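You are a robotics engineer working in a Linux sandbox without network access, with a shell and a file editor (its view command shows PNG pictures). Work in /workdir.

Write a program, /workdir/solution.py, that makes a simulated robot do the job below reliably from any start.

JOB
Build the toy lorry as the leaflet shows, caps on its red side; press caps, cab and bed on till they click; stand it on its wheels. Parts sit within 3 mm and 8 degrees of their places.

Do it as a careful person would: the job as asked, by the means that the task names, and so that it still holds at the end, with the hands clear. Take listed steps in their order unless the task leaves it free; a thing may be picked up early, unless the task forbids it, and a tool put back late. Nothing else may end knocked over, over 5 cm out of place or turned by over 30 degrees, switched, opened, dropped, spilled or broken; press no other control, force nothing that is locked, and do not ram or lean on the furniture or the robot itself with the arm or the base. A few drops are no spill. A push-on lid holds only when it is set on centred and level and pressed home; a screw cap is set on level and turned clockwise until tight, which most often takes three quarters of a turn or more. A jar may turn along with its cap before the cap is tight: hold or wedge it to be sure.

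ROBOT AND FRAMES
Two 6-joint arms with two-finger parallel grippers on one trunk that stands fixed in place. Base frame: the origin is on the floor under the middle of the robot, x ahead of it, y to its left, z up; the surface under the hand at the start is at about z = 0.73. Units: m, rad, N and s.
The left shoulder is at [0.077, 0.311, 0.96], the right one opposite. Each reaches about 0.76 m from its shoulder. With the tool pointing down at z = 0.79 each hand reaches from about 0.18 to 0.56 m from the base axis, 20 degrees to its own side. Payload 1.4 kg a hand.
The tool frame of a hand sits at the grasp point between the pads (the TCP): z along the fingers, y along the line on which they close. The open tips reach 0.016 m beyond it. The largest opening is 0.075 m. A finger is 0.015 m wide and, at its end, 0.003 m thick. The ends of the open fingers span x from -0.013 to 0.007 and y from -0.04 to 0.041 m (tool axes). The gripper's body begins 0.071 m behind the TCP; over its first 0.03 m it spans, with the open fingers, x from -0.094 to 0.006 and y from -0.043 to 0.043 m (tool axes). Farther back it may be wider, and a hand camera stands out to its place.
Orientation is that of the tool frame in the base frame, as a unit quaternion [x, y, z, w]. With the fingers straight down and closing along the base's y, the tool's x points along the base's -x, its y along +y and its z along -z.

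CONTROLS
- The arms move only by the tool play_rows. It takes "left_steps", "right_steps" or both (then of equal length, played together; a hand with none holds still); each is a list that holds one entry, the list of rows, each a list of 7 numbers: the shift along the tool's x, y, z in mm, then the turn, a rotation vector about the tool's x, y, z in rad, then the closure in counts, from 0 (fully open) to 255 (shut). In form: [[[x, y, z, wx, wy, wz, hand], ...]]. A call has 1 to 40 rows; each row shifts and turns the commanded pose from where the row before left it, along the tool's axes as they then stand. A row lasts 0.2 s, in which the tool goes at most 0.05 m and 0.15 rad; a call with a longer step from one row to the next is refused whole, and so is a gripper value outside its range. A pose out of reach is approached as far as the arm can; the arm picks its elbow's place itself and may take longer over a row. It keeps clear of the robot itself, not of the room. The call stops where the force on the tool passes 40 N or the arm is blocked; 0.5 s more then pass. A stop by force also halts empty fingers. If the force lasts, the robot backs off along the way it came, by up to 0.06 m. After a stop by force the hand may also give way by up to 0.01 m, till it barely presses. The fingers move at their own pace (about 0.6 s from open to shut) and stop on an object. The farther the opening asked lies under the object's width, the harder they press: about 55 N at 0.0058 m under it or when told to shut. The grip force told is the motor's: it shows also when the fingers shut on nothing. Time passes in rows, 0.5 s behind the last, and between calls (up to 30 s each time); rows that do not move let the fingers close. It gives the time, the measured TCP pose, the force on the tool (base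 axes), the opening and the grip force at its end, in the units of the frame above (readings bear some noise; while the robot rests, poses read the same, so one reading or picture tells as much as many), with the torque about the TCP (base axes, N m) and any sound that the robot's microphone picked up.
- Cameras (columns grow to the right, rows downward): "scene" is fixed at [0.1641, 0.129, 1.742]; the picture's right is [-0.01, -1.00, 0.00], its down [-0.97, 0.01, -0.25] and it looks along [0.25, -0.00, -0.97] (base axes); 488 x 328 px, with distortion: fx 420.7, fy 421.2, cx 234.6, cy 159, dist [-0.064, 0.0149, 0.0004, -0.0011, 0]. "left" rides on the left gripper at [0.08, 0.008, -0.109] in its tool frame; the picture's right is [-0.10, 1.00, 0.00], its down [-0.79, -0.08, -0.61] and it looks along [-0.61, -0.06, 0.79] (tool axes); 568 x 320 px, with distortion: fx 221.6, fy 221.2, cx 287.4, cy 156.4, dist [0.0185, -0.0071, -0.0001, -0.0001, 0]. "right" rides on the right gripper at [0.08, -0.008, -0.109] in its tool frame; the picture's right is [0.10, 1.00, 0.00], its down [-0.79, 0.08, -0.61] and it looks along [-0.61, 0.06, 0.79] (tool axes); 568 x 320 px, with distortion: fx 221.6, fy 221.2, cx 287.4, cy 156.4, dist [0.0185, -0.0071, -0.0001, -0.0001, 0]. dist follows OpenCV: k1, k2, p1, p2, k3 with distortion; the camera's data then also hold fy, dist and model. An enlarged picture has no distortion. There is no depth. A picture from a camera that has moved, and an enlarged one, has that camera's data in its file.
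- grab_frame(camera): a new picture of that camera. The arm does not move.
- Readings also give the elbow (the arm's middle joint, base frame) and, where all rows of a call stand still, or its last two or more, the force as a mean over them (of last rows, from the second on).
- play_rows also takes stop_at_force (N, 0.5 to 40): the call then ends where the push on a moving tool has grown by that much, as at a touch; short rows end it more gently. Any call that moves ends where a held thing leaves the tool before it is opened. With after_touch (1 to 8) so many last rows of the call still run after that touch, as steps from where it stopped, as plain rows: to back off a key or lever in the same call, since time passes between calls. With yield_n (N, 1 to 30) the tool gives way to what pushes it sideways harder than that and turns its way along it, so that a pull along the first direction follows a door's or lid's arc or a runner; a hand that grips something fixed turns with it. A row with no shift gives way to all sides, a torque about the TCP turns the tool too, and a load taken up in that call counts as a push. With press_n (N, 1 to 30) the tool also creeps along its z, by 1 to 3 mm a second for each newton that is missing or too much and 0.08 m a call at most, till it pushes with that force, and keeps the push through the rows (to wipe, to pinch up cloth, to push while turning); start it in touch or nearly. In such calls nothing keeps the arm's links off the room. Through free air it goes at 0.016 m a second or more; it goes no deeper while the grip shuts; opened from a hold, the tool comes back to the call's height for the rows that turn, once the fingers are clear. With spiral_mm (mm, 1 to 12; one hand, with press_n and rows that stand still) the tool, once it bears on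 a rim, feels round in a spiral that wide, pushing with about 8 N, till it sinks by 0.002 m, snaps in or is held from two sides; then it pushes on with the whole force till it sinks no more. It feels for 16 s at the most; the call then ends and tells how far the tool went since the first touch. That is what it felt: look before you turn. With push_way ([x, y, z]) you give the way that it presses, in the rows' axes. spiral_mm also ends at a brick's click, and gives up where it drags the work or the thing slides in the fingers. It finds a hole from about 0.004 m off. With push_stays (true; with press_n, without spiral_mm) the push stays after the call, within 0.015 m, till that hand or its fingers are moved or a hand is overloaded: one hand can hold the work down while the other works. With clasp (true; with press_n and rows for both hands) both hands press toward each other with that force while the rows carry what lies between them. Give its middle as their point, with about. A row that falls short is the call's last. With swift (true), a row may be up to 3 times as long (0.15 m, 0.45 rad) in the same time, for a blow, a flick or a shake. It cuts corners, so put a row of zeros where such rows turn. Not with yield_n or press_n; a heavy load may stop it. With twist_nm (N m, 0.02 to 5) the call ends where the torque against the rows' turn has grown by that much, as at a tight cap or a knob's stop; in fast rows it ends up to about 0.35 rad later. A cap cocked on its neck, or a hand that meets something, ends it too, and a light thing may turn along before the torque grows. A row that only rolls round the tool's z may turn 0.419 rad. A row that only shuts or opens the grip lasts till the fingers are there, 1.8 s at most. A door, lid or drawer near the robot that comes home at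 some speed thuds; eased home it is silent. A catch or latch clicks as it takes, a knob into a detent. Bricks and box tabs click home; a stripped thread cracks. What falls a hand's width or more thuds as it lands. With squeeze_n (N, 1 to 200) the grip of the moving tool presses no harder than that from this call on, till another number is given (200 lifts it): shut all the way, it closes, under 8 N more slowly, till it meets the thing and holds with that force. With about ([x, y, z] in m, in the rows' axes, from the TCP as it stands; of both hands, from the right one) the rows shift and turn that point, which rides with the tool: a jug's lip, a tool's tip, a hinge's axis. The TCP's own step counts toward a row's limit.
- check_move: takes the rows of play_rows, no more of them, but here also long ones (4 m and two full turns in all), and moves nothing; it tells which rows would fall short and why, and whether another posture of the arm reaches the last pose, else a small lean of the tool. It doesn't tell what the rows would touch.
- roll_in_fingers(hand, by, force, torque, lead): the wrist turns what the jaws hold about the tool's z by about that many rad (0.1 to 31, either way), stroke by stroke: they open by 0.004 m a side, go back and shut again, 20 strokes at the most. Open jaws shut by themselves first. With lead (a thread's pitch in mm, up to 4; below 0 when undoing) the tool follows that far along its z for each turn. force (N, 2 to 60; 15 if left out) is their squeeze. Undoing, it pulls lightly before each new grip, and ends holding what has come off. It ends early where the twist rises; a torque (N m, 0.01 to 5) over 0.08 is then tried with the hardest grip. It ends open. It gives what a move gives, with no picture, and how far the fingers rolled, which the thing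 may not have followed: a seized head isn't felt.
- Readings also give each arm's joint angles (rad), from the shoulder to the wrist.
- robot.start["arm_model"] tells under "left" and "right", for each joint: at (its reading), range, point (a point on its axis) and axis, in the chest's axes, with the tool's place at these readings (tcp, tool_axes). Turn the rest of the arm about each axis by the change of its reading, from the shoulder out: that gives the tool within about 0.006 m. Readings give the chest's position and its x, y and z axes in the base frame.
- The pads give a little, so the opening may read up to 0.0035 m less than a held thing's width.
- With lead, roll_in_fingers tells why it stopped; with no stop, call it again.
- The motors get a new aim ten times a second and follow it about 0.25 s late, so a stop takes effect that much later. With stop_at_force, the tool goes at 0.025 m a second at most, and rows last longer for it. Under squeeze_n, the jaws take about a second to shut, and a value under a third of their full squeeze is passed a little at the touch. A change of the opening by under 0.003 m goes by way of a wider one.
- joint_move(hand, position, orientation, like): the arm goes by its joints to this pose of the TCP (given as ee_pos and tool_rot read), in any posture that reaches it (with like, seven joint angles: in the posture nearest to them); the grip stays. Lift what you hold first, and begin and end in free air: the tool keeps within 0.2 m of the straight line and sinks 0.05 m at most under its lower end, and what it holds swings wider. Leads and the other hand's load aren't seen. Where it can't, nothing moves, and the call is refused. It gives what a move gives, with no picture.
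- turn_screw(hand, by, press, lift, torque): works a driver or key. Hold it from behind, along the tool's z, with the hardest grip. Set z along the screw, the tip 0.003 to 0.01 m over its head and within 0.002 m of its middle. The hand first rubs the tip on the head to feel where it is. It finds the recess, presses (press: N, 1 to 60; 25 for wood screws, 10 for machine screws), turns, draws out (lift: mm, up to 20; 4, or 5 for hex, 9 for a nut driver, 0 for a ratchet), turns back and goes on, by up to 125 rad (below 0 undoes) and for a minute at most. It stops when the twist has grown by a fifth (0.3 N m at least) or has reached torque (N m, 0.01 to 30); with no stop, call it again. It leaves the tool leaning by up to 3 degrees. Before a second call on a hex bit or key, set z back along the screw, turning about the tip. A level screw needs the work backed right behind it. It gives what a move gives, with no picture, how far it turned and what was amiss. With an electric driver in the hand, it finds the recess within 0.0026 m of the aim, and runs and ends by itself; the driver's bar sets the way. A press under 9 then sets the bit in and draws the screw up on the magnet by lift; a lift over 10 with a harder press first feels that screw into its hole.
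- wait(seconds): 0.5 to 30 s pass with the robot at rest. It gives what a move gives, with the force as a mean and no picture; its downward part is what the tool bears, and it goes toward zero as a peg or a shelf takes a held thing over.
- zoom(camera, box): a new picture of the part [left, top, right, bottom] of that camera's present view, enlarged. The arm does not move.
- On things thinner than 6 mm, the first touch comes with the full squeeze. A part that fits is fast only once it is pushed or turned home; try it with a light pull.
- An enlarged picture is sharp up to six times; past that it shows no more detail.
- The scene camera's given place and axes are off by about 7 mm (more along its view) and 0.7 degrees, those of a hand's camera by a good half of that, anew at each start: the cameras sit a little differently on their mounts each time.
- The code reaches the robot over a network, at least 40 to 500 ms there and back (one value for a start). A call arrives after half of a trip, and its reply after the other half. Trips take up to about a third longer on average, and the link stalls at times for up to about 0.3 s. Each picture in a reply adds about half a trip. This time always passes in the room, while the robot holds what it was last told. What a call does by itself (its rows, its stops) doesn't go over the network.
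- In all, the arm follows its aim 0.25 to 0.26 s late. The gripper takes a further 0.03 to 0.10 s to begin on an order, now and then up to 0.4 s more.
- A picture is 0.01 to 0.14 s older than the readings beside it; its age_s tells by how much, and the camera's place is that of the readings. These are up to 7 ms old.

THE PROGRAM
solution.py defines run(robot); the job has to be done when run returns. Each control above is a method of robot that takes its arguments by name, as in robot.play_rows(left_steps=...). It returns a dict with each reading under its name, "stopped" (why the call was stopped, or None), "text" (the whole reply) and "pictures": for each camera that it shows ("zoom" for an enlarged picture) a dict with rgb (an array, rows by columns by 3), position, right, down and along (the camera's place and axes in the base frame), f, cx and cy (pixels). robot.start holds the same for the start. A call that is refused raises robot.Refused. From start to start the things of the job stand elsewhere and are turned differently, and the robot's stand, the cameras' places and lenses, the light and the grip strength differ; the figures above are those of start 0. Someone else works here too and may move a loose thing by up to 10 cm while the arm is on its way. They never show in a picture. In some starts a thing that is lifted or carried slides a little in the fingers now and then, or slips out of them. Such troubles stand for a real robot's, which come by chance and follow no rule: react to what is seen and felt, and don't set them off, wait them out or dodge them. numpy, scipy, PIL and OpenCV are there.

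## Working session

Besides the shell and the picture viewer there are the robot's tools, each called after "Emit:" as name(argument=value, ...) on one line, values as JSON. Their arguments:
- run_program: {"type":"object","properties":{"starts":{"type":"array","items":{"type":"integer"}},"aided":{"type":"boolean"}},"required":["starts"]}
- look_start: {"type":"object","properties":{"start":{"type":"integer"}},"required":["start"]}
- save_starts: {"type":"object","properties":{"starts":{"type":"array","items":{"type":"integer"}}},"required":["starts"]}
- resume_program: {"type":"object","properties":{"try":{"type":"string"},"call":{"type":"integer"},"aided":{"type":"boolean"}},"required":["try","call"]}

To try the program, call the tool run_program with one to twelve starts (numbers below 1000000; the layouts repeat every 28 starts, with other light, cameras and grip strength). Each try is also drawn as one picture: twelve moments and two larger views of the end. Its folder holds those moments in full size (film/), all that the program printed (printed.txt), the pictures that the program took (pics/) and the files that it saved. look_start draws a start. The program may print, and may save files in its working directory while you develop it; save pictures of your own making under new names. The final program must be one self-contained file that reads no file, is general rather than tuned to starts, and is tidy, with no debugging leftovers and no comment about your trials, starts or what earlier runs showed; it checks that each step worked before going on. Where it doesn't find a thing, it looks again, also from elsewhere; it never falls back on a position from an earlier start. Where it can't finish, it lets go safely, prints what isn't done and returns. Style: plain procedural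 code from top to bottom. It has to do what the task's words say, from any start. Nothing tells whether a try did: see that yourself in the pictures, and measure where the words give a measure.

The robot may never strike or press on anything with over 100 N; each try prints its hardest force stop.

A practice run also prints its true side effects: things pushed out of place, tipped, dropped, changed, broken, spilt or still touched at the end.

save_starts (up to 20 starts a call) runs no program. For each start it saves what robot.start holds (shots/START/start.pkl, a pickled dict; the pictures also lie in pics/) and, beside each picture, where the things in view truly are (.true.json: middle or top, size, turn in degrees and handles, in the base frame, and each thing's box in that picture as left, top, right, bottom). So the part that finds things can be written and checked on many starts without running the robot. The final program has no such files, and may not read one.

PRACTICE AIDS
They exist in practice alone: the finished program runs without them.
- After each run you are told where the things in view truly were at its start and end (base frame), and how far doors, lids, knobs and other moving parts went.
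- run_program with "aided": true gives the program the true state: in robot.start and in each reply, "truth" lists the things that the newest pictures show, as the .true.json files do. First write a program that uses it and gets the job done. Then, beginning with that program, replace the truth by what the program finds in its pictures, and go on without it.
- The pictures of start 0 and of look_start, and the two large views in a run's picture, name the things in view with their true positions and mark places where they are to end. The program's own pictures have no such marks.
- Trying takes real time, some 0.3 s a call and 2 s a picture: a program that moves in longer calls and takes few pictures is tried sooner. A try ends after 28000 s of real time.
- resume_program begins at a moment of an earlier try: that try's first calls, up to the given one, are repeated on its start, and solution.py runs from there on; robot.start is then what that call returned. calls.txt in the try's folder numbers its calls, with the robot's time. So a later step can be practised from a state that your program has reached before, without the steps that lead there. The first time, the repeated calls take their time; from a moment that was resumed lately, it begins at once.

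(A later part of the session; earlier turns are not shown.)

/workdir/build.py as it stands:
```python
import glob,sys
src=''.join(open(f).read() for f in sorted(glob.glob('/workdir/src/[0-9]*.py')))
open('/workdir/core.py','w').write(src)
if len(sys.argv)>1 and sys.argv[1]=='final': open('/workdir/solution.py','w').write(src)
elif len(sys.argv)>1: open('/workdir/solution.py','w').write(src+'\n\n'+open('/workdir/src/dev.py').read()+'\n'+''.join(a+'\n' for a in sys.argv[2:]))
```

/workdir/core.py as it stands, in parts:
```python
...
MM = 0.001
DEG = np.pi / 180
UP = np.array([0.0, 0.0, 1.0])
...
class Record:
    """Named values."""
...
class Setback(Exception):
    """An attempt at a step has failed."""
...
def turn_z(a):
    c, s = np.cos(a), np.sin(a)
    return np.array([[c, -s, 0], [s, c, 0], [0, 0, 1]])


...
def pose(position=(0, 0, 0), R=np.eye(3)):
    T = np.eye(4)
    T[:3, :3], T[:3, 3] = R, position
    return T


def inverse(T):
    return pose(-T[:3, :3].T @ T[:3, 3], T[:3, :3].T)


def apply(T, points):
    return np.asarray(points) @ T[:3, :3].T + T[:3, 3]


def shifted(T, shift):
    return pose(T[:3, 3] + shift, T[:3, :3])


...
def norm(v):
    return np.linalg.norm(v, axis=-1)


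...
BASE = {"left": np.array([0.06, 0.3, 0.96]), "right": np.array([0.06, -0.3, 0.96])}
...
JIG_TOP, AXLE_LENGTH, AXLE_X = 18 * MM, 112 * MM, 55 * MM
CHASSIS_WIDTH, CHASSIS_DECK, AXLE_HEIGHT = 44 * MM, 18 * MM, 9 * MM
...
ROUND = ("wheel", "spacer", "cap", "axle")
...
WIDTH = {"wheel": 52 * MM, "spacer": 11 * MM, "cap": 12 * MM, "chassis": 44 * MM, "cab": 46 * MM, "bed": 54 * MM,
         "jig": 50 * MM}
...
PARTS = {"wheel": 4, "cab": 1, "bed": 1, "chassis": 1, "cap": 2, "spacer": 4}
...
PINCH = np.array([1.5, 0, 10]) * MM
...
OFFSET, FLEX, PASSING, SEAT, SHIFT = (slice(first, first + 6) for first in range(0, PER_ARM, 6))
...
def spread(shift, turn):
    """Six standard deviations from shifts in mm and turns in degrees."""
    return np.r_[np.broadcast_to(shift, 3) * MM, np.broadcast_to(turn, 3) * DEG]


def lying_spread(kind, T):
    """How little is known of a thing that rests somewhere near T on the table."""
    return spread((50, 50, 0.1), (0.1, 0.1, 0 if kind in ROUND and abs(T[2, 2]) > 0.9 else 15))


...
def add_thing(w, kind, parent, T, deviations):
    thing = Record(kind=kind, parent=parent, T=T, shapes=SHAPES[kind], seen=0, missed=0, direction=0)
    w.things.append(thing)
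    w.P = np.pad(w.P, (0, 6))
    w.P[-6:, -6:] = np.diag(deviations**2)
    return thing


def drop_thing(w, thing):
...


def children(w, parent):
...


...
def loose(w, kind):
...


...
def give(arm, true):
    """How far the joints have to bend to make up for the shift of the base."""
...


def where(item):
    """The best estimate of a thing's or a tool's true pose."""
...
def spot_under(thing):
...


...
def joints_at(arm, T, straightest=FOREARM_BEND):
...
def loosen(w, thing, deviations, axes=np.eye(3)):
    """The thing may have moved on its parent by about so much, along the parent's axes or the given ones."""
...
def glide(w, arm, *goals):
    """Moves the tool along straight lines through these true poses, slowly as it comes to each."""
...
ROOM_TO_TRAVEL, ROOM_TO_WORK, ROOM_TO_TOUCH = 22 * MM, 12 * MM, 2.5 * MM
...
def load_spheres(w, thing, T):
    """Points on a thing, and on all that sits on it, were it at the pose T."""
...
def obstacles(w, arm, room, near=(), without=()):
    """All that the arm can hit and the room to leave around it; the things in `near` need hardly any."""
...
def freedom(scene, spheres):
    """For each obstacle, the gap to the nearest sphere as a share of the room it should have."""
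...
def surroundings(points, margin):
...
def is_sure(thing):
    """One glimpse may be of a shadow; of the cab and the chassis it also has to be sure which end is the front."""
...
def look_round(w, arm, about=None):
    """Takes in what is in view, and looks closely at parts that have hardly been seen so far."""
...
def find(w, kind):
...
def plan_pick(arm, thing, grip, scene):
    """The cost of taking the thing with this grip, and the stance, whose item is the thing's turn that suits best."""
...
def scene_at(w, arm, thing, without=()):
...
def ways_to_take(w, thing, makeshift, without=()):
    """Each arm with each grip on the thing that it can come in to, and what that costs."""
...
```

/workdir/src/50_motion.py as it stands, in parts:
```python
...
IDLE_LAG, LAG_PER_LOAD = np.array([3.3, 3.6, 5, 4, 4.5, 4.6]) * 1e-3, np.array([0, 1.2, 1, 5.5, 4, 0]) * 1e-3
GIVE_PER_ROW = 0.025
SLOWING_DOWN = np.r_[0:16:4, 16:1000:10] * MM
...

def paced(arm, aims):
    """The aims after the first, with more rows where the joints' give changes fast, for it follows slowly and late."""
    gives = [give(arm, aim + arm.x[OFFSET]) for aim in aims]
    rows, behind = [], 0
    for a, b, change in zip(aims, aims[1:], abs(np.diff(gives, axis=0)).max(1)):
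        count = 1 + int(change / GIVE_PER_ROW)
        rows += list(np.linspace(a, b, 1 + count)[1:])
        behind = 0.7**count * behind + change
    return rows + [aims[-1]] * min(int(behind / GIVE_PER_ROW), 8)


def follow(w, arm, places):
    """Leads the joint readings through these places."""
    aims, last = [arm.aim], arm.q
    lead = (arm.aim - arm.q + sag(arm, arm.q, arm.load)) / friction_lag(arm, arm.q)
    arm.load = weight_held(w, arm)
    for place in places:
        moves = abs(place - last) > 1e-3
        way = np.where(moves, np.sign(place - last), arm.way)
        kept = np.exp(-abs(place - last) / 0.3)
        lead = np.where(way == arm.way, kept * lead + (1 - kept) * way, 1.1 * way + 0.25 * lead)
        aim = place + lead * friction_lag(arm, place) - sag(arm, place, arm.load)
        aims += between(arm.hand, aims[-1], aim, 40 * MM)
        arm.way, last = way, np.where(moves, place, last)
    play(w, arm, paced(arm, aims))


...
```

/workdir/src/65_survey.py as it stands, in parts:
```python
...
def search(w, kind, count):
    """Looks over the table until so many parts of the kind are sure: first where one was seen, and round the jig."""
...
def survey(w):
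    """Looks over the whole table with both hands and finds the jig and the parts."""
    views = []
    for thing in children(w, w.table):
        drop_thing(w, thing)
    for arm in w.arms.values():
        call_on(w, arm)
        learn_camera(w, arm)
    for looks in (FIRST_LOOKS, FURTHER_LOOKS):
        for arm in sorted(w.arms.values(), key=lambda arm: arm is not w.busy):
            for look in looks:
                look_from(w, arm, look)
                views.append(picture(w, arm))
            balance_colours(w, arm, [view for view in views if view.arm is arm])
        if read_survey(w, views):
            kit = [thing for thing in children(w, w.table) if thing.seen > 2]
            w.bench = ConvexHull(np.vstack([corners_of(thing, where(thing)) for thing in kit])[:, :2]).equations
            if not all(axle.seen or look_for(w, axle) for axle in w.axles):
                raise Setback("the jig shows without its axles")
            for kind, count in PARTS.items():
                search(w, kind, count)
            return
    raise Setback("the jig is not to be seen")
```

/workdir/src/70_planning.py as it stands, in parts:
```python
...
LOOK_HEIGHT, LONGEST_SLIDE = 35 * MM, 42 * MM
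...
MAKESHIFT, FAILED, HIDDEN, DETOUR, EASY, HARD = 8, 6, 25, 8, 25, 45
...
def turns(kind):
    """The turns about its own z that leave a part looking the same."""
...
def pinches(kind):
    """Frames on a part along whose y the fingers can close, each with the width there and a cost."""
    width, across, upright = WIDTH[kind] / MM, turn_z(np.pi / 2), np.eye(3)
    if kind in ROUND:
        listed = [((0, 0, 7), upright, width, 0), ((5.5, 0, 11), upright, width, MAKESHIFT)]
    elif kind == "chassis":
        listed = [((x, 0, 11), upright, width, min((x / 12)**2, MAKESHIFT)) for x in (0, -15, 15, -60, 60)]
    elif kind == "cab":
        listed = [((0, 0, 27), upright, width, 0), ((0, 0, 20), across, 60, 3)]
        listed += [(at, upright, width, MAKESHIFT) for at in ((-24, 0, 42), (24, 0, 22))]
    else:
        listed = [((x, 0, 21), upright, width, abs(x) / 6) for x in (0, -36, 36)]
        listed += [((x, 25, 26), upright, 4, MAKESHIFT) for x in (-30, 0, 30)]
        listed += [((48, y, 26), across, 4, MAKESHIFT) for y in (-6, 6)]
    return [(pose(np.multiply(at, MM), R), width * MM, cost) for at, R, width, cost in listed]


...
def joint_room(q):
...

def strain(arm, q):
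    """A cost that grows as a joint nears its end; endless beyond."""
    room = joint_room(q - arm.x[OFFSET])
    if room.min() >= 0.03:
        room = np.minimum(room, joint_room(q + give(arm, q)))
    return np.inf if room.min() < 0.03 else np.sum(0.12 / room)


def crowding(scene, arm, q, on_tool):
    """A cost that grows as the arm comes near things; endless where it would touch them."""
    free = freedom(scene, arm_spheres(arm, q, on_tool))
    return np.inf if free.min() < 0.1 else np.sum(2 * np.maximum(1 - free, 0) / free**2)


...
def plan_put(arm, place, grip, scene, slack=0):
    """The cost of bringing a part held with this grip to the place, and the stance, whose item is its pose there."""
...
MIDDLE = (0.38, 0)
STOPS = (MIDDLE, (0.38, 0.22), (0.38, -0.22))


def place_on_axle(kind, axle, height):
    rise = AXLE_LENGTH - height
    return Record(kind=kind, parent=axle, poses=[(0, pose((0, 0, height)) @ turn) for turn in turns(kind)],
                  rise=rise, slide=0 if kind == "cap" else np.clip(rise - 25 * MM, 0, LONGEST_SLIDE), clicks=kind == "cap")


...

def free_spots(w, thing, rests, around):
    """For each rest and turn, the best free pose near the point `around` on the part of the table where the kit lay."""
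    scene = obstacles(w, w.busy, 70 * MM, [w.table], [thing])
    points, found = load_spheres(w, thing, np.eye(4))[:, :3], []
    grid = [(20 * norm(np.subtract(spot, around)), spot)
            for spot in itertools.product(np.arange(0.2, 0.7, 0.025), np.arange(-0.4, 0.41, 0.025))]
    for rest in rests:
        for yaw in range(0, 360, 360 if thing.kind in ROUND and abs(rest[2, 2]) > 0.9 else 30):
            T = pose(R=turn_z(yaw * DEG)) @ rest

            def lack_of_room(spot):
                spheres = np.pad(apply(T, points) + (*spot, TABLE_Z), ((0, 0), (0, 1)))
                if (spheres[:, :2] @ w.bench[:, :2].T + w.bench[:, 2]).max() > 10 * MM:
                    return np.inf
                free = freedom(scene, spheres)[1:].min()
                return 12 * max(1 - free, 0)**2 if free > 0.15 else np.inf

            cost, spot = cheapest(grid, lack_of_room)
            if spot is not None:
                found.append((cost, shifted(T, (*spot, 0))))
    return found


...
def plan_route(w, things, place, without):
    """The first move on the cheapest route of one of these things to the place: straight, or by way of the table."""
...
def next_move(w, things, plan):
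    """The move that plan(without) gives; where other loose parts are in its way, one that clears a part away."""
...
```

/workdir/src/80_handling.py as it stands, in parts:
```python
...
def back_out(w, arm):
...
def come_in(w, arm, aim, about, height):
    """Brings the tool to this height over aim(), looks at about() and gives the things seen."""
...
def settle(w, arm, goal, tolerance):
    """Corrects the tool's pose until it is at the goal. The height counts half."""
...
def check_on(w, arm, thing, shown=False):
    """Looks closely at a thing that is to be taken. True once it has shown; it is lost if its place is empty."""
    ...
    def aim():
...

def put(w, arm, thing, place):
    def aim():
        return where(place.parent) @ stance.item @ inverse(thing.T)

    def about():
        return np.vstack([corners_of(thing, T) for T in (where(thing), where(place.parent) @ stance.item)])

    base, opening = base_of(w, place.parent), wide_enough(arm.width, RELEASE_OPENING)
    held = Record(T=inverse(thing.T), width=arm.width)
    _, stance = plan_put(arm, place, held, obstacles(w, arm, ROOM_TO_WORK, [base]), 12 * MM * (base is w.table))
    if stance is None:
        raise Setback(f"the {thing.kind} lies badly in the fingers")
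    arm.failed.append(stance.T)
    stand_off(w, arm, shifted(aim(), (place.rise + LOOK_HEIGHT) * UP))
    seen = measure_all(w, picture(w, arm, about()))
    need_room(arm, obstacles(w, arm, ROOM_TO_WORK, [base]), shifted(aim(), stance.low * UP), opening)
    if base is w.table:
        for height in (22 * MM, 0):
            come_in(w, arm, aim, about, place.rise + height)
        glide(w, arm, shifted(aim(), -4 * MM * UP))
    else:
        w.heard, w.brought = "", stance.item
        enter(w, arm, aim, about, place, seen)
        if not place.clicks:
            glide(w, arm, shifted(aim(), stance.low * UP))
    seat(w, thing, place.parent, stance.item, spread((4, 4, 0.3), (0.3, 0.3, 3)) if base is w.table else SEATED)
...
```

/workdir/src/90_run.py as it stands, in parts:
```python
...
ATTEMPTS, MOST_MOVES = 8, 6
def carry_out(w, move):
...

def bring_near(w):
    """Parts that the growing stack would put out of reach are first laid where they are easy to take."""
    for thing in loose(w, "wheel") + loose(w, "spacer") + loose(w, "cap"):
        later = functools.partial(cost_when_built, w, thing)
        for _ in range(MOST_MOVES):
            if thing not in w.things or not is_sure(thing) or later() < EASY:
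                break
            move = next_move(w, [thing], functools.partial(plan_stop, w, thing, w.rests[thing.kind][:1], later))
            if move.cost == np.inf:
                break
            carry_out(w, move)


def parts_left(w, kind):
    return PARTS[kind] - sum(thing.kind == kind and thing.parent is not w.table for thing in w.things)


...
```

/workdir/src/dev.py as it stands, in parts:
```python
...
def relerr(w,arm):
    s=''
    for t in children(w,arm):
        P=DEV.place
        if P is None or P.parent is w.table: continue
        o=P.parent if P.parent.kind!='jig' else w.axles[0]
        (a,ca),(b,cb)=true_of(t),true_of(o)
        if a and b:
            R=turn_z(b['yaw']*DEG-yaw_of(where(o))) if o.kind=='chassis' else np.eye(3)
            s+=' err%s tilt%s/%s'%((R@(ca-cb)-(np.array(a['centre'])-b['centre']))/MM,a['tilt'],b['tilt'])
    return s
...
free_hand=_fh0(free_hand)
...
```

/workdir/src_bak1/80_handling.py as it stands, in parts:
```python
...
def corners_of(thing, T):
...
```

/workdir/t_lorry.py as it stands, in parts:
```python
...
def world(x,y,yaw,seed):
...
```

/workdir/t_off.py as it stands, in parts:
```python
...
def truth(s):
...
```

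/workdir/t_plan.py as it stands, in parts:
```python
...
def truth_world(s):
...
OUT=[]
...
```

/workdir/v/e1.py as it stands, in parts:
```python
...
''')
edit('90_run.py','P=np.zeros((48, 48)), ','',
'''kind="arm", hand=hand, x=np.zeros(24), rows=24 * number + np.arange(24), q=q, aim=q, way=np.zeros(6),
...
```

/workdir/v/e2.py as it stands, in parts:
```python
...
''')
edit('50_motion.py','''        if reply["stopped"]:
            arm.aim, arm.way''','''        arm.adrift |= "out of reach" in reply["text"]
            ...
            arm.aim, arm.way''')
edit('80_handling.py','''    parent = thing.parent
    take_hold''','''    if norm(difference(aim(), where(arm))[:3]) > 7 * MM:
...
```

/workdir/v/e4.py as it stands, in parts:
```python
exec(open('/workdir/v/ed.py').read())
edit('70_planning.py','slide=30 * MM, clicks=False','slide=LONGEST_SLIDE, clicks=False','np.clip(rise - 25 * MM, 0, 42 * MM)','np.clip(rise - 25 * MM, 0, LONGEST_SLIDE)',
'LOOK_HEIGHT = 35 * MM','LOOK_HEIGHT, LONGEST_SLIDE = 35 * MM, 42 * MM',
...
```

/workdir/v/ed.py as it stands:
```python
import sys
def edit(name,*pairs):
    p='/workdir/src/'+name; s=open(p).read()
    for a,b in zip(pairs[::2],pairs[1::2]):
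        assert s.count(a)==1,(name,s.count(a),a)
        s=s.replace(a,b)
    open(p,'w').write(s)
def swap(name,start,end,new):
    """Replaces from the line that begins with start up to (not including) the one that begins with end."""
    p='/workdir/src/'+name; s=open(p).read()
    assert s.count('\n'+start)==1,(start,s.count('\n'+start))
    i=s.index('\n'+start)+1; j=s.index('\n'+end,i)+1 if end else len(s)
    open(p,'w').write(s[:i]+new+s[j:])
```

```bash
cd /workdir && for d in runs/0[123][0-9]_start*; do [ -f $d/log.txt ] && grep -q "slipped" $d/log.txt && { echo "== $d"; grep -B4 -A3 "slipped" $d/log.txt | cut -c1-170; }; done; grep -c SLID runs/0[23]*/log.txt | grep -v ":0"
```

```text
== runs/020_start9
 745   921  settled 0 [0.9 0.8 0.8]
 748   926  held 33.8 [-1.3  0.  -1.1] [ 0.  -0.1  0. ] (0.22, 3.1, 0.83)
 748   926 PUT cab on chassis
 749   927 STOPPED stopped in row 1 (right hand): the held thing left the tool; the commanded pose is now the measured one
 749   927 SETBACK the cab has slipped out of the fingers
 752   930 NOTICED cab [ 369.1 -228.9   -0. ] [0. 0. 1.] 1 (0.98, 0.1, 1.0)
 753   930 SEARCHED cab 1 calls 4 bed69(568,-126) cha112(348,1) jig61(505,60) lea0(658,-44 up[0. 1. 0.]) cap2(413,105) cap5(415,123) cab2(369,-229)
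 753   930 MOVE cost 2.9 ('cab', 'chassis') cpu 0
== runs/021_start10
 203   237  settled 1 [-0.6  2.   0.1]
 206   240  held 43.3 [ 2.7  0.  -0.6] [ 0.   0.3 -0. ] (0.99, 1.26, 0.59)
 206   240 PUT chassis on jig
 207   242 STOPPED stopped in row 6 (left hand): the held thing left the tool; the commanded pose is now the measured one
 207   242 SETBACK the chassis has slipped out of the fingers
 211   251 NOTICED bed [ 326.4 -452.3   -0. ] [ 0. -0.  1.] 13 (0.92, 0.28, 1.0)
 211   251 NOTICED chassis [363.3 -49.4  -0. ] [0. 0. 1.] 1 (1.0, 0.28, 1.0)
 216   261 SEARCHED chassis 1 calls 9 cab21(443,-252) jig38(546,-76) whe13(338,298) whe19(587,327) lea0(701,-191 up[-0.  1.  0.]) cap14(490,-152) cap7(510,-373) spa11(430
== runs/021_start2
 190   254  settled 0 [0.5 0.  0.6]
 193   257  held 43.6 [-0.3  0.  -0.6] [ 0.  -0.2 -0.1] (0.98, 0.9, 0.59)
 193   257 PUT chassis on jig
 194   260 STOPPED stopped in row 7 (left hand): the held thing left the tool; the commanded pose is now the measured one
 194   260 SETBACK the chassis has slipped out of the fingers
 197   264 NOTICED chassis [401.9  -9.3   0. ] [-0.  0.  1.] 1 (1.0, 0.52, 1.0)
 197   264 NOTICED spacer [549.7 248.5   0. ] [ 0. -0.  1.] 1 (0.75, 0.02, 0.67)
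 198   264 SEARCHED chassis 1 calls 4 cab13(312,-214) jig42(551,-76) whe18(400,203) bed30(602,-255) whe27(568,240) lea0(706,2 up[-0.  1.  0.]) cap13(517,-255) cap13(463,-
== runs/026_start12
 282   320  settled 1 [-0.  -1.3 -0.2]
 283   320  check True tool z 21 | whe+1.00/1.8 cha+0.94/0.9
 283   320  settled 0 [0.6 0.  0.1]
 285   324 STOPPED stopped in row 5 (left hand): the held thing left the tool; the commanded pose is now the measured one
 285   324 SETBACK the chassis has slipped out of the fingers
 286   325  push 0 F [-0.2 -0.4  0.4] at 
 292   331 NOTICED chassis [356.9 225.6  -0. ] [ 0. -0.  1.] 1 (0.91, 0.12, 0.75)
 297   335 NOTICED spacer [173.8 319.8  -0. ] [-0.  0.  1.] 1 (0.83, 0.02, 1.0)
== runs/028_start18
 496   759 HEARD heard: pop, pop
 496   759 SETBACK stopped in row 6 (left hand): the force on the tool passed its limit at 40 N (the readings are from after the stop); the commanded pose is now the meas
 496   759 PUT chassis on table
 497   762 STOPPED stopped in row 5 (left hand): the held thing left the tool; the commanded pose is now the measured one
 497   762 SETBACK the chassis has slipped out of the fingers
 498   767 HEARD heard: snap
 537   833 NOTICED wheel [ 624.8 -290.3    0. ] [-0. -0.  1.] 1 (0.78, 0.02, 0.6)
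 537   833 NOTICED cap [ 619.8 -220.6   -0. ] [-0. -0.  1.] 1 (0.75, 0.01, 0.67)
== runs/030_start18
 559   870  held 53.0 [ 0.5  0.  -0.8] [ 0.  -0.   0.1] (1.0, 1.45, 0.87)
 559   870 PUT bed on chassis
 560   874 STOPPED stopped in row 13 (right hand): the held thing left the tool; the commanded pose is now the measured one
 560   874 HEARD heard: thud
 560   874 SETBACK the bed has slipped out of the fingers
 567   884 NOTICED bed [ 380.8 -229.8    0. ] [-0.  0.  1.] 1 (0.74, 0.21, 1.0)
 568   884 NUDGED bed [-1.4 -3.9 -0.5  0.   0.1  0. ] 0.99/5.6 -> 0.99/0.8
 568   884 SEARCHED bed 1 calls 8 cha91(372,27) jig52(538,-87) lea0(680,-218 up[-0.  1.  0.]) bed3(380,-233)
== runs/035_start15
 379   554 STOPPED stopped in row 23 (right hand): the arm was blocked; the commanded pose is now the measured one
 379   554 SETBACK stopped in row 23 (right hand): the arm was blocked; the commanded pose is now the measured one
 379   554 PUT cap on table
 380   556 STOPPED stopped in row 5 (right hand): the held thing left the tool; the commanded pose is now the measured one
 380   556 SETBACK the cap has slipped out of the fingers
 385   566 NOTICED cap [349.8 -21.4  -0. ] [0. 0. 1.] 1 (1.0, 0.02, 1.0)
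 386   566 SEARCHED cap 1 calls 6 cab32(552,-68) bed27(484,80) jig35(602,112) lea0(696,97 up[0. 1. 0.]) cap3(350,-21)
 386   566 MOVE cost 2.3 ('cap', 'axle') cpu 1
== runs/035_start24
 715  1019  settled 0 [ 1.2 -1.4  0.2]
 718  1023  held 45.3 [1.3 0.  0.5] [-0.2  0.2 -0. ] (1.0, 1.46, 0.9)
 718  1023 PUT cab on chassis
 719  1026 STOPPED stopped in row 10 (right hand): the held thing left the tool; the commanded pose is now the measured one
 719  1026 SETBACK the cab has slipped out of the fingers
 722  1029 NOTICED cab [ 403.7 -220.8    0. ] [ 0. -0.  1.] 1 (0.77, 0.1, 1.0)
 731  1044 NOTICED cab [ 394.9 -220.7   -0. ] [ 0. -0.  1.] 1 (0.75, 0.17, 1.0)
 734  1044 NOTICED cab [ 394.3 -219.1   -0. ] [0. 0. 1.] 1 (0.77, 0.61, 0.76)
runs/020_start0/log.txt:3
runs/020_start4/log.txt:2
runs/020_start9/log.txt:3
runs/021_start1/log.txt:2
runs/021_start10/log.txt:6
runs/021_start2/log.txt:3
runs/021_start7/log.txt:3
runs/022_start11/log.txt:1
runs/022_start13/log.txt:4
runs/022_start2/log.txt:1
runs/022_start3/log.txt:2
runs/022_start5/log.txt:3
runs/022_start6/log.txt:3
runs/022_start7/log.txt:1
runs/025_start8/log.txt:3
runs/026_start1/log.txt:2
runs/026_start11/log.txt:4
runs/026_start13/log.txt:5
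runs/026_start37/log.txt:1
runs/026_start5/log.txt:2
runs/026_start6/log.txt:1
runs/027_start14/log.txt:2
runs/028_start15/log.txt:4
runs/028_start16/log.txt:2
runs/028_start17/log.txt:3
runs/028_start18/log.txt:2
runs/028_start19/log.txt:3
runs/031_start21/log.txt:4
runs/031_start22/log.txt:1
runs/031_start23/log.txt:1
runs/031_start24/log.txt:1
runs/031_start25/log.txt:2
runs/031_start26/log.txt:3
runs/035_start15/log.txt:3
runs/035_start23/log.txt:4
runs/035_start29/log.txt:1
```

```bash
cd /workdir && python3 - <<'E'
exec(open('v/ed.py').read())
edit('50_motion.py','GIVE_PER_ROW = 0.025','GIVE_PER_ROW = 0.013')
swap('50_motion.py','def paced','def follow','''def paced(arm, aims):
    """The aims after the first, with more rows where the joints' give changes fast, for it follows only slowly."""
    changes = abs(np.diff([give(arm, aim + arm.x[OFFSET]) for aim in aims], axis=0)).max(1)
    return [row for a, b, change in zip(aims, aims[1:], changes)
            for row in np.linspace(a, b, 2 + int(change / GIVE_PER_ROW))[1:]]


''')
swap('70_planning.py','def strain','def crowding','''def strain(arm, q):
    """A cost that grows as a joint gives far or nears its end; endless beyond."""
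    room = joint_room(q - arm.x[OFFSET])
    if room.min() < 0.03:
        return np.inf
    bend = give(arm, q)
    room = np.minimum(room, joint_room(q + bend))
    return np.inf if room.min() < 0.03 else np.sum(0.12 / room) + 20 * bend @ bend


''')
edit('65_survey.py','''            for kind, count in PARTS.items():
                search(w, kind, count)
''','')
edit('90_run.py','''    """Parts that the growing stack would put out of reach are first laid where they are easy to take."""
''','''    """Parts that the growing stack would put out of reach are first laid where they are easy to take."""
    for kind, count in PARTS.items():
        search(w, kind, count)
''')
E
python3 build.py dev; ls runs/028_start20/*.pkl | head -20; head -30 runs/028_start20/log.txt | cut -c1-250; grep -n "" runs/035_start23/log.txt | sed -n 1,40p | cut -c1-220
```

```text
runs/028_start20/w0003.pkl
runs/028_start20/w0036.pkl
runs/028_start20/w0121.pkl
runs/028_start20/w0151.pkl
runs/028_start20/w0186.pkl
runs/028_start20/w0215.pkl
runs/028_start20/w0245.pkl
runs/028_start20/w0307.pkl
   3     3 STEP 0 g cpu 0
  36    39 SURVEY whe14(638,-24) whe16(488,147) cab20(396,-5) jig18(533,-115) bed9(251,-313) cha13(392,-326) whe14(618,-141) lea0(680,-184 up[0. 1. 0.]) whe6(679,310) cap5(352,-260) cap5(180,-126) spa8(749,-48) spa9(533,64) spa10(443,-112) spa6(740,5
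  36    39 STEP 1 bring_near cpu 12
  36    39 MOVE cost 11.3 ('wheel', 'table') cpu 1
  36    39 PICK wheel right [638.5 -23.7 730. ] up [-0. -0.  1.] dir 0 gripcost 0.0 w52
  40    59  at lean 40 q [31. 76. 32. 34. 18. 29.] | whe+1.00/1.6 whe+1.00/1.2 axl+0.82/2.4 spa+1.00/1.0
  41    59  check True tool z 52 | whe+0.99/2.7
  43    61  check True tool z 44 | whe+0.97/1.8 spa+1.00/0.3
  45    63  check True tool z 19 | whe+0.96/2.4 spa+1.00/0.3
  46    64  settled 1 [0.5 0.3 0.7]
  47    64  check True tool z 18 | whe+0.96/2.8 spa+1.00/0.4
  47    64  settled 0 [0.3 0.2 1.1]
  50    68  held 50.7 [-1.6 -0.1 -0.5] [-0.2 -0.5  0. ] (0.97, 1.43, 0.86)
  50    68 PUT wheel on table
  52    73  at lean 40 q [ 38.  19. 133.   8. -37. -57.] | whe+0.95/0.8 whe+1.00/2.1 cab+0.57/1.6 cap+1.00/1.2
  55    75  in h32 miss [-0.  0.  0.]  | whe+0.98/1.0
  57    77  in h10 miss [ 1.2 -0.   1. ]  | whe+0.89/0.7
  58    79 STOPPED stopped in row 2 (right hand): the force on the tool passed its limit at 40 N (the readings are from after the stop); the commanded pose is now the measured one
  58    79 SETBACK stopped in row 2 (right hand): the force on the tool passed its limit at 40 N (the readings are from after the stop); the commanded pose is now the measured one
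  59    80  push 0 F [-0.1 -0.4  1.1] at [271.9 -50.9   1.1]
  60    82 PUT wheel on table
  63    84 NOTICED spacer [694.6 297.4  -0.1] [-0. -0.  1.] 1 (1.0, 0.03, 0.67)
  64    84  at lean 40 q [ 17.  16. 139.  -1. -34. -47.] | whe+0.92/0.2 cab+0.25/0.2 jig+1.00/0.5 whe+1.00/0.5 axl+0.74/0.7 axl+0.75/1.0 cap+1.00/0.5 spa+1.00/0.8 spa+1.00/0.4 spa+1.00/0.2
  67    87  in h32 miss [ 0.6 -0.1  0.9]  | whe+0.98/0.8 spa+1.00/0.6 spa+1.00/0.6
  69    89  in h10 miss [-0.1  0.8  1.1]  | whe+0.88/0.7
  71    92  push 0 F [-0.4  0.   0.2] at [ 348.3 -151.4    0.8]
  73    95 MOVE cost 5.4 ('wheel', 'table') cpu 1
  73    95 PICK wheel right [ 620.6 -140.4  730. ] up [-0.  0.  1.] dir 0 gripcost 0.0 w52
  76   102  at lean 30 q [ 15.  65.  48.  37. -16. -22.] | whe+1.00/0.2 whe+1.00/1.4 axl+0.96/0.4 spa+1.00/0.7 spa+1.00/0.3 spa+1.00/0.5
  77   102  check True tool z 69 | whe+0.98/1.5
1:   3     3 STEP 0 g cpu 0
2:  56    81 NOTICED spacer [535.3 113.8  -0.1] [-0. -0.  1.] 1 (1.0, 0.04, 0.75)
3:  57    81 SEARCHED spacer 4 calls 21 whe17(329,-136) cab14(408,-432) bed12(302,-305) jig29(500,60) whe22(410,179) whe13(320,227) cha20(490,-265) whe15(555,288) lea0(635,45 up[0. 1. 0.]) cap14(416,-128) cap7(281,-207) 
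4:  57    81 SURVEY whe17(329,-136) cab14(408,-432) bed12(302,-305) jig29(500,60) whe22(410,179) whe13(320,227) cha20(490,-265) whe15(555,288) lea0(635,45 up[0. 1. 0.]) cap14(416,-128) cap7(281,-207) spa15(580,-56) spa7(
5:  57    81 STEP 1 bring_near cpu 18
6:  57    81 MOVE cost 19.2 ('spacer', 'table') cpu 11
7:  57    81 PICK spacer left [534.7 113.2 729.9] up [-0. -0.  1.] dir 0 gripcost 14.0 w11
8:  60   105 UNEXPECTED view
9:  61   105 NOTICED spacer [576.8 -51.   -0.1] [-0. -0.  1.] 16 (1.0, 0.12, 1.0)
10:  61   105  at lean 22 q [-13.  75.  27.  69.  20. -12.] | jig+0.74/3.0 cha+0.52/3.7 axl-0.41/2.5 axl-0.35/5.3 spa-0.50/1.1 spa+0.89/3.8
11:  62   105  check False tool z 78 | axl-0.02/4.5 spa-0.09/1.7
12:  64   109  check False tool z 45 | axl-0.16/3.1 spa-0.10/1.9
13:  64   109 SETBACK the spacer does not show under the fingers
14:  65   111  push 0 F [-0.5 -0.2 -0.4] at 
15:  67   114 STEP 2 fit_on_axle wheel 0 0.0 cpu 43
16:  67   114 MOVE cost 3.0 ('wheel', 'axle') cpu 4
17:  67   114 PICK wheel left [410.7 178.6 730. ] up [ 0. -0.  1.] dir 0 gripcost 0.0 w52
18:  69   132 STOPPED stopped in row 24 (left hand): the arm was blocked; the commanded pose is now the measured one
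19:  69   132 SETBACK stopped in row 24 (left hand): the arm was blocked; the commanded pose is now the measured one
20:  69   132 MOVE cost 3.0 ('wheel', 'axle') cpu 4
21:  69   132 PICK wheel left [410.7 178.6 730. ] up [ 0. -0.  1.] dir 0 gripcost 0.0 w52
22:  72   140  at lean 20 q [-16.  31. 106.  33.  15.  42.] | whe+1.00/1.4 jig+1.00/0.4 whe+0.96/1.2 whe+1.00/1.4 axl+0.88/0.3 axl+1.00/0.1 cap+0.83/0.5 spa+0.75/1.0
23:  73   140  check True tool z 78 | whe+0.99/2.7
24:  75   143  check True tool z 33 | whe+1.00/1.3
25:  77   145  check True tool z 24 | whe+1.00/1.7
26:  79   147  settled 2 [-0.8 -0.5  0.5]
27:  80   147  check True tool z 20 | whe+0.99/1.2
28:  80   147  settled 0 [-1.1 -0.6  0.1]
29:  83   152  held 50.7 [-0.4 -0.  -0.1] [ 0.2  0.1 -0.1] (0.97, 1.86, 0.88)
30:  83   152 PUT wheel on axle
31:  85   155  at lean 20 q [-21.  47.  54.  66.  -0.  -6.] | jig+1.00/0.6 whe+0.97/0.3 cha+0.63/0.5 whe+1.00/1.1 axl+0.75/0.2 axl+0.92/0.5 cap+1.00/1.1 spa+0.75/1.8
32:  88   158  in h134 miss [1.5 0.4 1. ]  err[ 1.4  0.4 -1. ] tilt0/0 | jig+0.97/1.5 whe+0.98/0.4 axl+0.78/0.7 axl+0.90/0.5 spa+1.00/1.4
33:  90   160  in h123 miss [ 0.1  0.6 -1. ]  err[ 0.9  0.3 -1. ] tilt1/0 | jig+0.94/0.6 whe+0.97/0.2 axl+0.87/0.4 axl+0.90/0.2 spa+1.00/0.9
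34:  92   161  in h117 miss [-0.2  0.5 -0.1]  err[ 1.2  0.4 -0.9] tilt1/0 | jig+0.97/1.2 whe+0.96/0.3 axl+0.85/0.7 axl+0.94/0.3 spa+1.00/0.7
35:  92   161  settled 0 [-0.2  0.5 -1.1]
36:  93   164  height 101.0 of 112.0 side [-1.6 -0.2] turn [ 0.1  0.3 -0.1] F [0.9 0.  0.3]
37:  94   165  height 94.9 of 112.0 side [ 0.7 -0.9] turn [ 0.   0.2 -0.1] F [ 0.3 -0.1  0.2]
38:  96   168  push 0 F [-0.5 -0.1  0.4] at 
39:  99   174  look_for wheel True [ 0. -0.  0.] jig+0.99/0.8 whe+0.94/1.1 axl+0.85/1.0
40:  99   174 STEP 3 fit_on_axle wheel 1 0.0 cpu 56
```

Emit:
look_start(start=48)

```text
t: 0.0
left_ee_pos: [0.3677, 0.4616, 0.9509]
left_tool_rot: [-0.003, 1.0, 0.004, 0.006]
left_contact_force: [0.0, 0.2, -0.5]
left_moment: [0.04, 0.0, -0.03]
left_width: 0.0749
left_grip_force: 0.1
left_joint angles: [-0.431, 0.438, 0.0, 1.403, 1.288, 1.573, -0.426]
left_elbow: [0.18, 0.355, 1.1991]
right_ee_pos: [0.3731, -0.3001, 0.95]
right_tool_rot: [-0.006, 1.0, 0.003, 0.003]
right_contact_force: [0.7, 0.0, -0.6]
right_moment: [-0.02, -0.03, -0.01]
right_width: 0.0749
right_grip_force: 0.1
right_joint angles: [-0.002, 0.325, 0.0, 1.564, 1.248, 1.564, -0.014]
right_elbow: [0.1639, -0.3001, 1.2101]
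chest position: [0.0001, 0.0, 0.96]
chest axes: [[1.0, 0.0, 0.0], [0.0, 1.0, 0.0], [0.0, 0.0, 1.0]]
pictures: runs/037_start48/pics/000_scene.png, runs/037_start48/pics/000_right.png, runs/037_start48/pics/000_left.png
```

View /workdir/runs/037_start48/pics/000_scene.png

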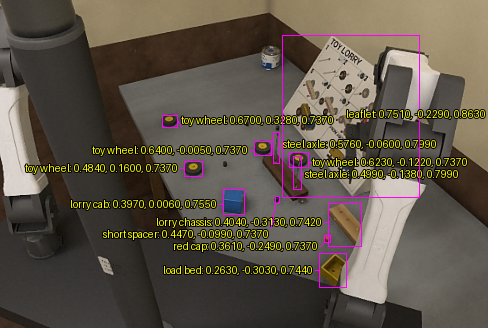

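```bash
cd /workdir && ls runs/037_start48 runs/037_start48/pics; grep -n "STEP\|MOVE\|SETBACK\|PICK" runs/028_start20/log.txt | cut -c1-160 | head -50; python3 - <<'E'
import sys; sys.path.insert(0,'/workdir')
from t_off import *
for t in truth(20): print(t['name'],np.round(t['centre'],3),t['yaw'])
E
```

```text
runs/037_start48:
pics

runs/037_start48/pics:
000_left.json
000_left.png
000_right.json
000_right.png
000_scene.json
000_scene.png
1:   3     3 STEP 0 g cpu 0
3:  36    39 STEP 1 bring_near cpu 12
4:  36    39 MOVE cost 11.3 ('wheel', 'table') cpu 1
5:  36    39 PICK wheel right [638.5 -23.7 730. ] up [-0. -0.  1.] dir 0 gripcost 0.0 w52
19:  58    79 SETBACK stopped in row 2 (right hand): the force on the tool passed its limit at 40 N (the readings are from after the stop); the commanded pose i
27:  73    95 MOVE cost 5.4 ('wheel', 'table') cpu 1
28:  73    95 PICK wheel right [ 620.6 -140.4  730. ] up [-0.  0.  1.] dir 0 gripcost 0.0 w52
42:  96   124 MOVE cost inf  cpu 9
43:  96   124 MOVE cost inf  cpu 9
44:  96   124 MOVE cost 8.4 ('wheel', 'table') cpu 6
45:  96   124 PICK wheel left [680.2 310.8 730. ] up [-0. -0.  1.] dir 0 gripcost 0.0 w52
59: 121   182 STEP 2 fit_on_axle wheel 0 0.0 cpu 54
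60: 121   182 MOVE cost 3.5 ('wheel', 'axle') cpu 5
61: 121   182 PICK wheel right [ 349.3 -150.8  730. ] up [-0.  0.  1.] dir 0 gripcost 0.0 w52
80: 151   225 STEP 3 fit_on_axle wheel 1 0.0 cpu 64
81: 151   225 MOVE cost 3.5 ('wheel', 'axle') cpu 1
82: 151   225 PICK wheel right [499.  -0. 730.] up [ 0. -0.  1.] dir 0 gripcost 0.0 w52
101: 186   267 STEP 4 fit_on_axle spacer 0 0.014 cpu 69
102: 186   267 MOVE cost 2.0 ('spacer', 'axle') cpu 1
103: 186   267 PICK spacer right [ 445.  -111.9  729.9] up [-0.  0.  1.] dir 0 gripcost 0.0 w11
122: 215   302 STEP 5 fit_on_axle spacer 1 0.014 cpu 75
123: 215   302 MOVE cost 2.6 ('spacer', 'axle') cpu 1
124: 215   302 PICK spacer right [534.8  64.8 730. ] up [-0.  0.  1.] dir 0 gripcost 0.0 w11
143: 245   334 STEP 6 fit_chassis 0.028 cpu 79
144: 245   334 MOVE cost 33.3 ('chassis', 'table') cpu 11
145: 245   334 PICK chassis right [ 395.1 -326.1  730. ] up [-0.  0.  1.] dir 70.0 gripcost 0.0 w44
159: 271   374 MOVE cost 20.8 ('chassis', 'jig') cpu 0
160: 271   374 PICK chassis left [ 300. -150.  730.] up [0. 0. 1.] dir 70.0 gripcost 0.0 w44
179: 307   423 STEP 7 fit_on_axle spacer 0 0.07200000000000001 cpu 101
180: 307   423 MOVE cost inf  cpu 20
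183: 459   644 SETBACK no hand can bring a spacer to its place
184: 459   644 MOVE cost inf  cpu 17
187: 617   891 SETBACK no hand can bring a spacer to its place
188: 617   891 MOVE cost inf  cpu 16
190: 775  1136 SETBACK no hand can bring a spacer to its place
191: 775  1136 MOVE cost 38.2 ('spacer', 'table') cpu 7
192: 775  1136 PICK spacer left [740.3  55.8 729.9] up [-0.  0.  1.] dir 0 gripcost 14.0 w11
197: 783  1158 SETBACK stopped in row 2 (left hand): the force on the tool passed its limit at 40 N (the readings are from after the stop); the commanded pose i
199: 786  1162 MOVE cost inf  cpu 18
201: 937  1383 SETBACK no hand can bring a spacer to its place
202: 937  1383 MOVE cost inf  cpu 19
204:1095  1632 SETBACK no hand can bring a spacer to its place
205:1095  1632 MOVE cost inf  cpu 18
lorry chassis [ 0.404 -0.313  0.742] 44.0
steel axle [ 0.576 -0.06   0.799] -135.0
toy wheel [ 0.64  -0.005  0.737] -69.0
short spacer [0.531 0.079 0.737] 10.0
toy wheel [ 0.623 -0.122  0.737] -100.0
steel axle [ 0.499 -0.138  0.799] -135.0
toy wheel [0.484 0.16  0.737] 22.0
short spacer [0.739 0.075 0.737] -65.0
toy wheel [0.67  0.328 0.737] -118.0
short spacer [ 0.751 -0.026  0.737] 143.0
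red cap [ 0.361 -0.249  0.737] 19.0
lorry cab [0.397 0.006 0.755] 10.0
load bed [ 0.263 -0.303  0.744] -118.0
leaflet [ 0.751 -0.229  0.863] -139.0
```

```bash
cd /workdir && python3 - <<'E'
exec(open('v/ed.py').read())
edit('70_planning.py','''min((x / 12)**2, MAKESHIFT)) for x in (0, -15, 15, -60, 60)]''','''abs(x) / 9) for x in (0, -15, 15, -60, 60)]''',
'''STOPS = (MIDDLE, (0.38, 0.22), (0.38, -0.22))
''','''STOPS = (MIDDLE, (0.38, 0.22), (0.38, -0.22))
REACH, SWEEP, SWEEP_GAP = 0.695, 60 * MM, 10 * MM
''',
'''    rise = AXLE_LENGTH - height
    return Record(kind=kind, parent=axle, poses=[(0, pose((0, 0, height)) @ turn) for turn in turns(kind)],
                  rise=rise, slide=0 if kind == "cap" else np.clip(rise - 25 * MM, 0, LONGEST_SLIDE), clicks=kind == "cap")
''','''    rise, clicks = AXLE_LENGTH - height, kind == "cap"
    return Record(kind=kind, parent=axle, poses=[(0, pose((0, 0, height)) @ turn) for turn in turns(kind)],
                  rise=rise, slide=np.clip(rise - 25 * MM, 0, LONGEST_SLIDE), clicks=clicks)
''',
'''def free_spots(''','''def distance_from_arms(spot):
    return min(norm((spot - base)[:2]) for base in BASE.values())


def sweep_from(T, spot):
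    """The sideways shift with which the chassis at the pose T sweeps a part at this spot along."""
    return SWEEP * T[:3, 1] * np.sign(T[:3, 1] @ (spot - T[:3, 3]))


def place_for_sweeping(w, chassis, thing):
    """Poses beside a far part from which an end of the chassis can sweep it toward an arm."""
    scene, spot, poses = obstacles(w, w.busy, ROOM_TO_WORK, [thing], [chassis, thing]), spot_under(thing), []
    beside = (CHASSIS_WIDTH + WIDTH[thing.kind]) / 2 + SWEEP_GAP
    for heading, x, y in itertools.product(range(0, 360, 10), (-65 * MM, 65 * MM), (-beside, beside)):
        T = pose(spot, turn_z(heading * DEG)) @ pose((x, y, 2 * MM))
        way = sweep_from(T, spot)
        gain = distance_from_arms(spot) - distance_from_arms(spot + way)
        swept = np.vstack([load_spheres(w, chassis, shifted(T, share * way)) for share in (0, 0.5, 1)])
        if gain > SWEEP / 4 and freedom(scene, swept).min() > 0.7:
            poses.append((400 * (SWEEP - gain), inverse(where(thing)) @ T))
    return Record(kind="chassis", parent=thing, poses=poses, rise=20 * MM, slide=0, clicks=False)


def free_spots(''')
edit('80_handling.py','''def put(w, arm, thing, place):''','''def sweep(w, arm, aim, about, place):
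    """Lowers the held chassis beside a far part, sweeps that along and lays the chassis down again."""
    thing = place.parent
    for height in (place.rise, 0):
        check_on(w, arm, thing)
        come_in(w, arm, aim, about, height)
    goal, way = aim(), sweep_from(where(children(w, arm)[0]), spot_under(thing))
    settle(w, arm, goal, 1.5 * MM)
    moved = way * (1 - SWEEP_GAP / SWEEP)
    thing.T = shifted(thing.T, moved)
    loosen(w, thing, lying_spread(thing.kind, thing.T) / 5)
    arm.way_back = [shifted(goal, moved + height * UP) for height in (0, place.rise + LOOK_HEIGHT)]
    glide(w, arm, shifted(goal, way))
    back_out(w, arm)
    look_round(w, arm, surroundings(corners_of(thing, where(thing)), SWEEP))
    arm.failed.pop()
    free_hand(w)


def put(w, arm, thing, place):''',
'''    if base is w.table:
        for height in (22 * MM, 0):''','''    if base.kind in ROUND:
        return sweep(w, arm, aim, about, place)
    if base is w.table:
        for height in (22 * MM, 0):''')
swap('90_run.py','def bring_near','def parts_left','''def move_nearer(w, thing):
    """The next move that makes a part easier to take when the stack is built. None if there is no need or no way."""
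    later = functools.partial(cost_when_built, w, thing)
    if later() < EASY:
        return None
    move = next_move(w, [thing], functools.partial(plan_stop, w, thing, w.rests[thing.kind][:1], later))
    if move.cost > EASY and distance_from_arms(spot_under(thing)) > REACH:
        chassis = find(w, "chassis")[0]
        sweeping = plan_route(w, [chassis], place_for_sweeping(w, chassis, thing), [])
        move = sweeping if sweeping.cost < np.inf else move
    return move if move.cost < np.inf else None


def bring_near(w):
    """Parts that are out of reach, or will be as the stack grows, are first laid where they are easy to take."""
    for kind, count in PARTS.items():
        search(w, kind, count)
    parts = loose(w, "wheel") + loose(w, "spacer") + loose(w, "cap")
    for thing in sorted(parts, key=lambda thing: distance_from_arms(spot_under(thing))):
        for _ in range(MOST_MOVES):
            if thing not in w.things:
                raise Setback(f"a {thing.kind} is not where it was")
            move = is_sure(thing) and move_nearer(w, thing)
            if not move:
                break
            carry_out(w, move)


''')
edit('70_planning.py','''    rise, clicks = AXLE_LENGTH - height, kind == "cap"
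''','''    rise = AXLE_LENGTH - height
''','clicks=clicks)','clicks=kind == "cap")')
edit('dev.py',"if P is None or P.parent is w.table: continue","if P is None or P.parent is w.table or P.parent.parent is w.table and P.parent.kind in ROUND: continue")
E
python3 build.py dev
cat > v/s1.py <<'E'
import sys; sys.path.insert(0,'/workdir')
from t_plan import *
old=core.carry_out
def fc(w,m):
    if m.place.parent.kind in ('spacer','cap','wheel'):
        c2,s2=plan_put(m.arm,m.place,m.grip,obstacles(w,m.arm,ROOM_TO_WORK,[m.place.parent],[m.thing]))
        t=m.place.parent; T=where(t)@s2.item; way=sweep_from(T,spot_under(t)); d0=distance_from_arms(spot_under(t)); t.T=shifted(t.T,way*5/6)
        q=joints_at(m.arm,s2.T)
        print('SWEEP',m.arm.hand,'%.1f put %.1f'%(m.cost,c2),'lean %.0f'%(np.arccos(-s2.T[2,2])/DEG),(q/DEG).round(),'pinch',apply(m.grip.T,PINCH).round(3),'%.3f -> %.3f'%(d0,distance_from_arms(spot_under(t))),t.T[:2,3].round(3),flush=True)
    else: old(w,m); print(OUT[-1],flush=True)
core.carry_out=fc
w=truth_world(int(sys.argv[1])); t0=time.time()
if int(sys.argv[2]):
    d=np.random.default_rng(int(sys.argv[2])).multivariate_normal(np.zeros(54),w.P[:54,:54]*0.7)
    for a in w.arms.values(): a.x+=d[a.rows]; a.x[PASSING]=0
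bring_near(w); print('%.0fs'%(time.time()-t0))
E
export OMP_NUM_THREADS=1; (python3 v/s1.py 20 0 > v/o0.txt 2>&1 & python3 v/s1.py 20 3 > v/o1.txt 2>&1; wait); cat v/o0.txt v/o1.txt
```

```text
whe>T(0.35,-0.12):R6/l30
whe>T(0.50,0.00):L15/l45
spa>T(0.42,-0.07):L19w/l56
cha>T(0.42,-0.22):R34/l10
SWEEP left 16.5 put 6.1 lean 45 [-16.  77.  42.  18.  17.  17.] pinch [-0.06   0.     0.011] 0.743 -> 0.700 [ 0.719 -0.064]
spa>T(0.42,0.10):R17w/l54
44s
whe>T(0.35,-0.12):R9/l30
whe>T(0.50,0.00):L20/l45
SWEEP right 31.1 put 20.0 lean 45 [ 22.  72.  57.   8. -13. -13.] pinch [-0.06   0.     0.011] 0.715 -> 0.673 [0.707 0.113]
cha>T(0.42,-0.22):R41/l20
SWEEP left 21.9 put 11.0 lean 45 [-21.  64.  72.  -1.   7.   7.] pinch [-0.06   0.     0.011] 0.743 -> 0.705 [ 0.726 -0.069]
49s
```

```bash
cd /workdir && cat > v/s2.py <<'E'
import sys; sys.path.insert(0,'/workdir')
from t_lorry import *
for seed in (0,1,2,3,4):
    w,ch=world(0.5,-0.2,-90,seed); drop_thing(w,ch); out=[]
    for kind in ('spacer','wheel'):
      out.append(kind)
      for r in (0.6,0.64,0.66,0.68,0.69,0.7,0.71,0.72):
        t=add_thing(w,kind,w.table,pose((0.06+r,0.3,0)),spread(0,0))
        ways=ways_to_take(w,t,False)
        if ways:
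            c,(a,g)=min(ways,key=lambda x:x[0]); st=plan_pick(a,t,g,scene_at(w,a,t))[1]; q=joints_at(a,st.T)
            out.append('%.2f:%.0f(l%.0f,q%.0f)'%(r,c,np.arccos(-st.T[2,2])/DEG,q[2]/DEG))
        else: out.append('%.2f:-'%r)
        drop_thing(w,t)
    print(seed,(w.arms['left'].x[SHIFT]/MM).round(),*out)
E
python3 v/s2.py
```

```text
0 [0. 0. 5.] spacer 0.60:2(l30,q47) 0.64:3(l40,q48) 0.66:4(l45,q47) 0.68:4(l50,q44) 0.69:5(l50,q34) 0.70:5(l54,q36) 0.71:- 0.72:- wheel 0.60:2(l30,q47) 0.64:3(l40,q48) 0.66:4(l45,q47) 0.68:6(l50,q44) 0.69:6(l50,q34) 0.70:8(l52,q29) 0.71:- 0.72:-
1 [ 3. -1. -6.] spacer 0.60:2(l30,q49) 0.64:3(l40,q50) 0.66:4(l45,q49) 0.68:4(l50,q47) 0.69:5(l50,q38) 0.70:5(l54,q39) 0.71:- 0.72:- wheel 0.60:2(l30,q49) 0.64:3(l40,q50) 0.66:4(l45,q49) 0.68:6(l50,q47) 0.69:7(l50,q38) 0.70:9(l52,q34) 0.71:- 0.72:-
2 [  5. -11.  -2.] spacer 0.60:2(l30,q51) 0.64:3(l40,q51) 0.66:4(l45,q50) 0.68:5(l50,q48) 0.69:5(l52,q46) 0.70:5(l54,q41) 0.71:- 0.72:- wheel 0.60:2(l30,q51) 0.64:3(l40,q51) 0.66:4(l45,q50) 0.68:6(l50,q48) 0.69:7(l50,q40) 0.70:9(l52,q36) 0.71:- 0.72:-
3 [33. -1. 13.] spacer 0.60:5(l40,q85) 0.64:6(l45,q76) 0.66:7(l50,q74) 0.68:8(l54,q70) 0.69:9(l54,q65) 0.70:11(l54,q60) 0.71:- 0.72:- wheel 0.60:5(l40,q85) 0.64:6(l45,q76) 0.66:7(l45,q67) 0.68:10(l50,q65) 0.69:12(l52,q63) 0.70:15(l54,q60) 0.71:- 0.72:-
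4 [ 1.  9. 23.] spacer 0.60:2(l30,q48) 0.64:3(l40,q48) 0.66:4(l45,q46) 0.68:4(l50,q43) 0.69:5(l50,q33) 0.70:5(l54,q34) 0.71:- 0.72:- wheel 0.60:2(l30,q48) 0.64:3(l40,q48) 0.66:4(l45,q46) 0.68:6(l50,q43) 0.69:7(l50,q33) 0.70:9(l52,q27) 0.71:- 0.72:-
```

```bash
cd /workdir && python3 - <<'E'
exec(open('v/ed.py').read())
edit('70_planning.py','REACH, SWEEP, SWEEP_GAP = 0.695,','REACH, SWEEP, SWEEP_GAP = 0.69,',
'''        swept = np.vstack([load_spheres(w, chassis, shifted(T, share * way)) for share in (0, 0.5, 1)])
        if gain > SWEEP / 4 and freedom(scene, swept).min() > 0.7:
''','''        swept = np.vstack([load_spheres(w, part, shifted(start, share * way))
                           for part, start in ((chassis, T), (thing, where(thing))) for share in (0, 0.5, 1)])
        if gain > SWEEP / 4 and freedom(scene, swept)[1:].min() > 0.5:
''')
edit('90_run.py','''    if later() < EASY:
        return None
''','''    is_far = distance_from_arms(spot_under(thing)) > REACH
    if later() < EASY and not is_far:
        return None
''','''    if move.cost > EASY and distance_from_arms(spot_under(thing)) > REACH:''','''    if is_far and move.cost > EASY / 2:''')
E
python3 build.py dev
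export OMP_NUM_THREADS=1; (python3 v/s1.py 20 0 > v/o0.txt 2>&1; python3 v/s1.py 8 0 >> v/o0.txt 2>&1 ) & (python3 v/s1.py 20 3 > v/o1.txt 2>&1; python3 v/s1.py 23 0 >> v/o1.txt 2>&1; python3 v/s1.py 7 0 >> v/o1.txt 2>&1); wait; cat v/o0.txt v/o1.txt
```

```text
whe>T(0.35,-0.12):R6/l30
whe>T(0.50,0.00):L15/l45
SWEEP right 22.6 put 6.2 lean 52 [ 17.  83.  35.  15. -25. -22.] pinch [-0.06   0.     0.011] 0.715 -> 0.669 [0.701 0.107]
cha>T(0.42,-0.22):R35/l10
SWEEP left 17.4 put 7.9 lean 40 [-20.  76.  43.  22.   7.   8.] pinch [-0.06   0.     0.011] 0.743 -> 0.705 [ 0.726 -0.069]
spa>T(0.42,-0.07):R17/l54
54s
whe>T(0.42,0.00):L44w/l53
24s
whe>T(0.35,-0.12):R9/l30
whe>T(0.50,0.00):L20/l45
SWEEP right 27.3 put 10.4 lean 52 [ 18.  75.  55.   3. -25. -21.] pinch [-0.06   0.     0.011] 0.715 -> 0.669 [0.701 0.107]
cha>T(0.42,-0.22):R41/l20
SWEEP left 21.9 put 11.0 lean 45 [-21.  64.  72.  -1.   7.   7.] pinch [-0.06   0.     0.011] 0.743 -> 0.705 [ 0.726 -0.069]
spa>T(0.42,-0.07):R22w/l56
69s
spa>T(0.38,0.00):L19w/l22
22s
7s
```

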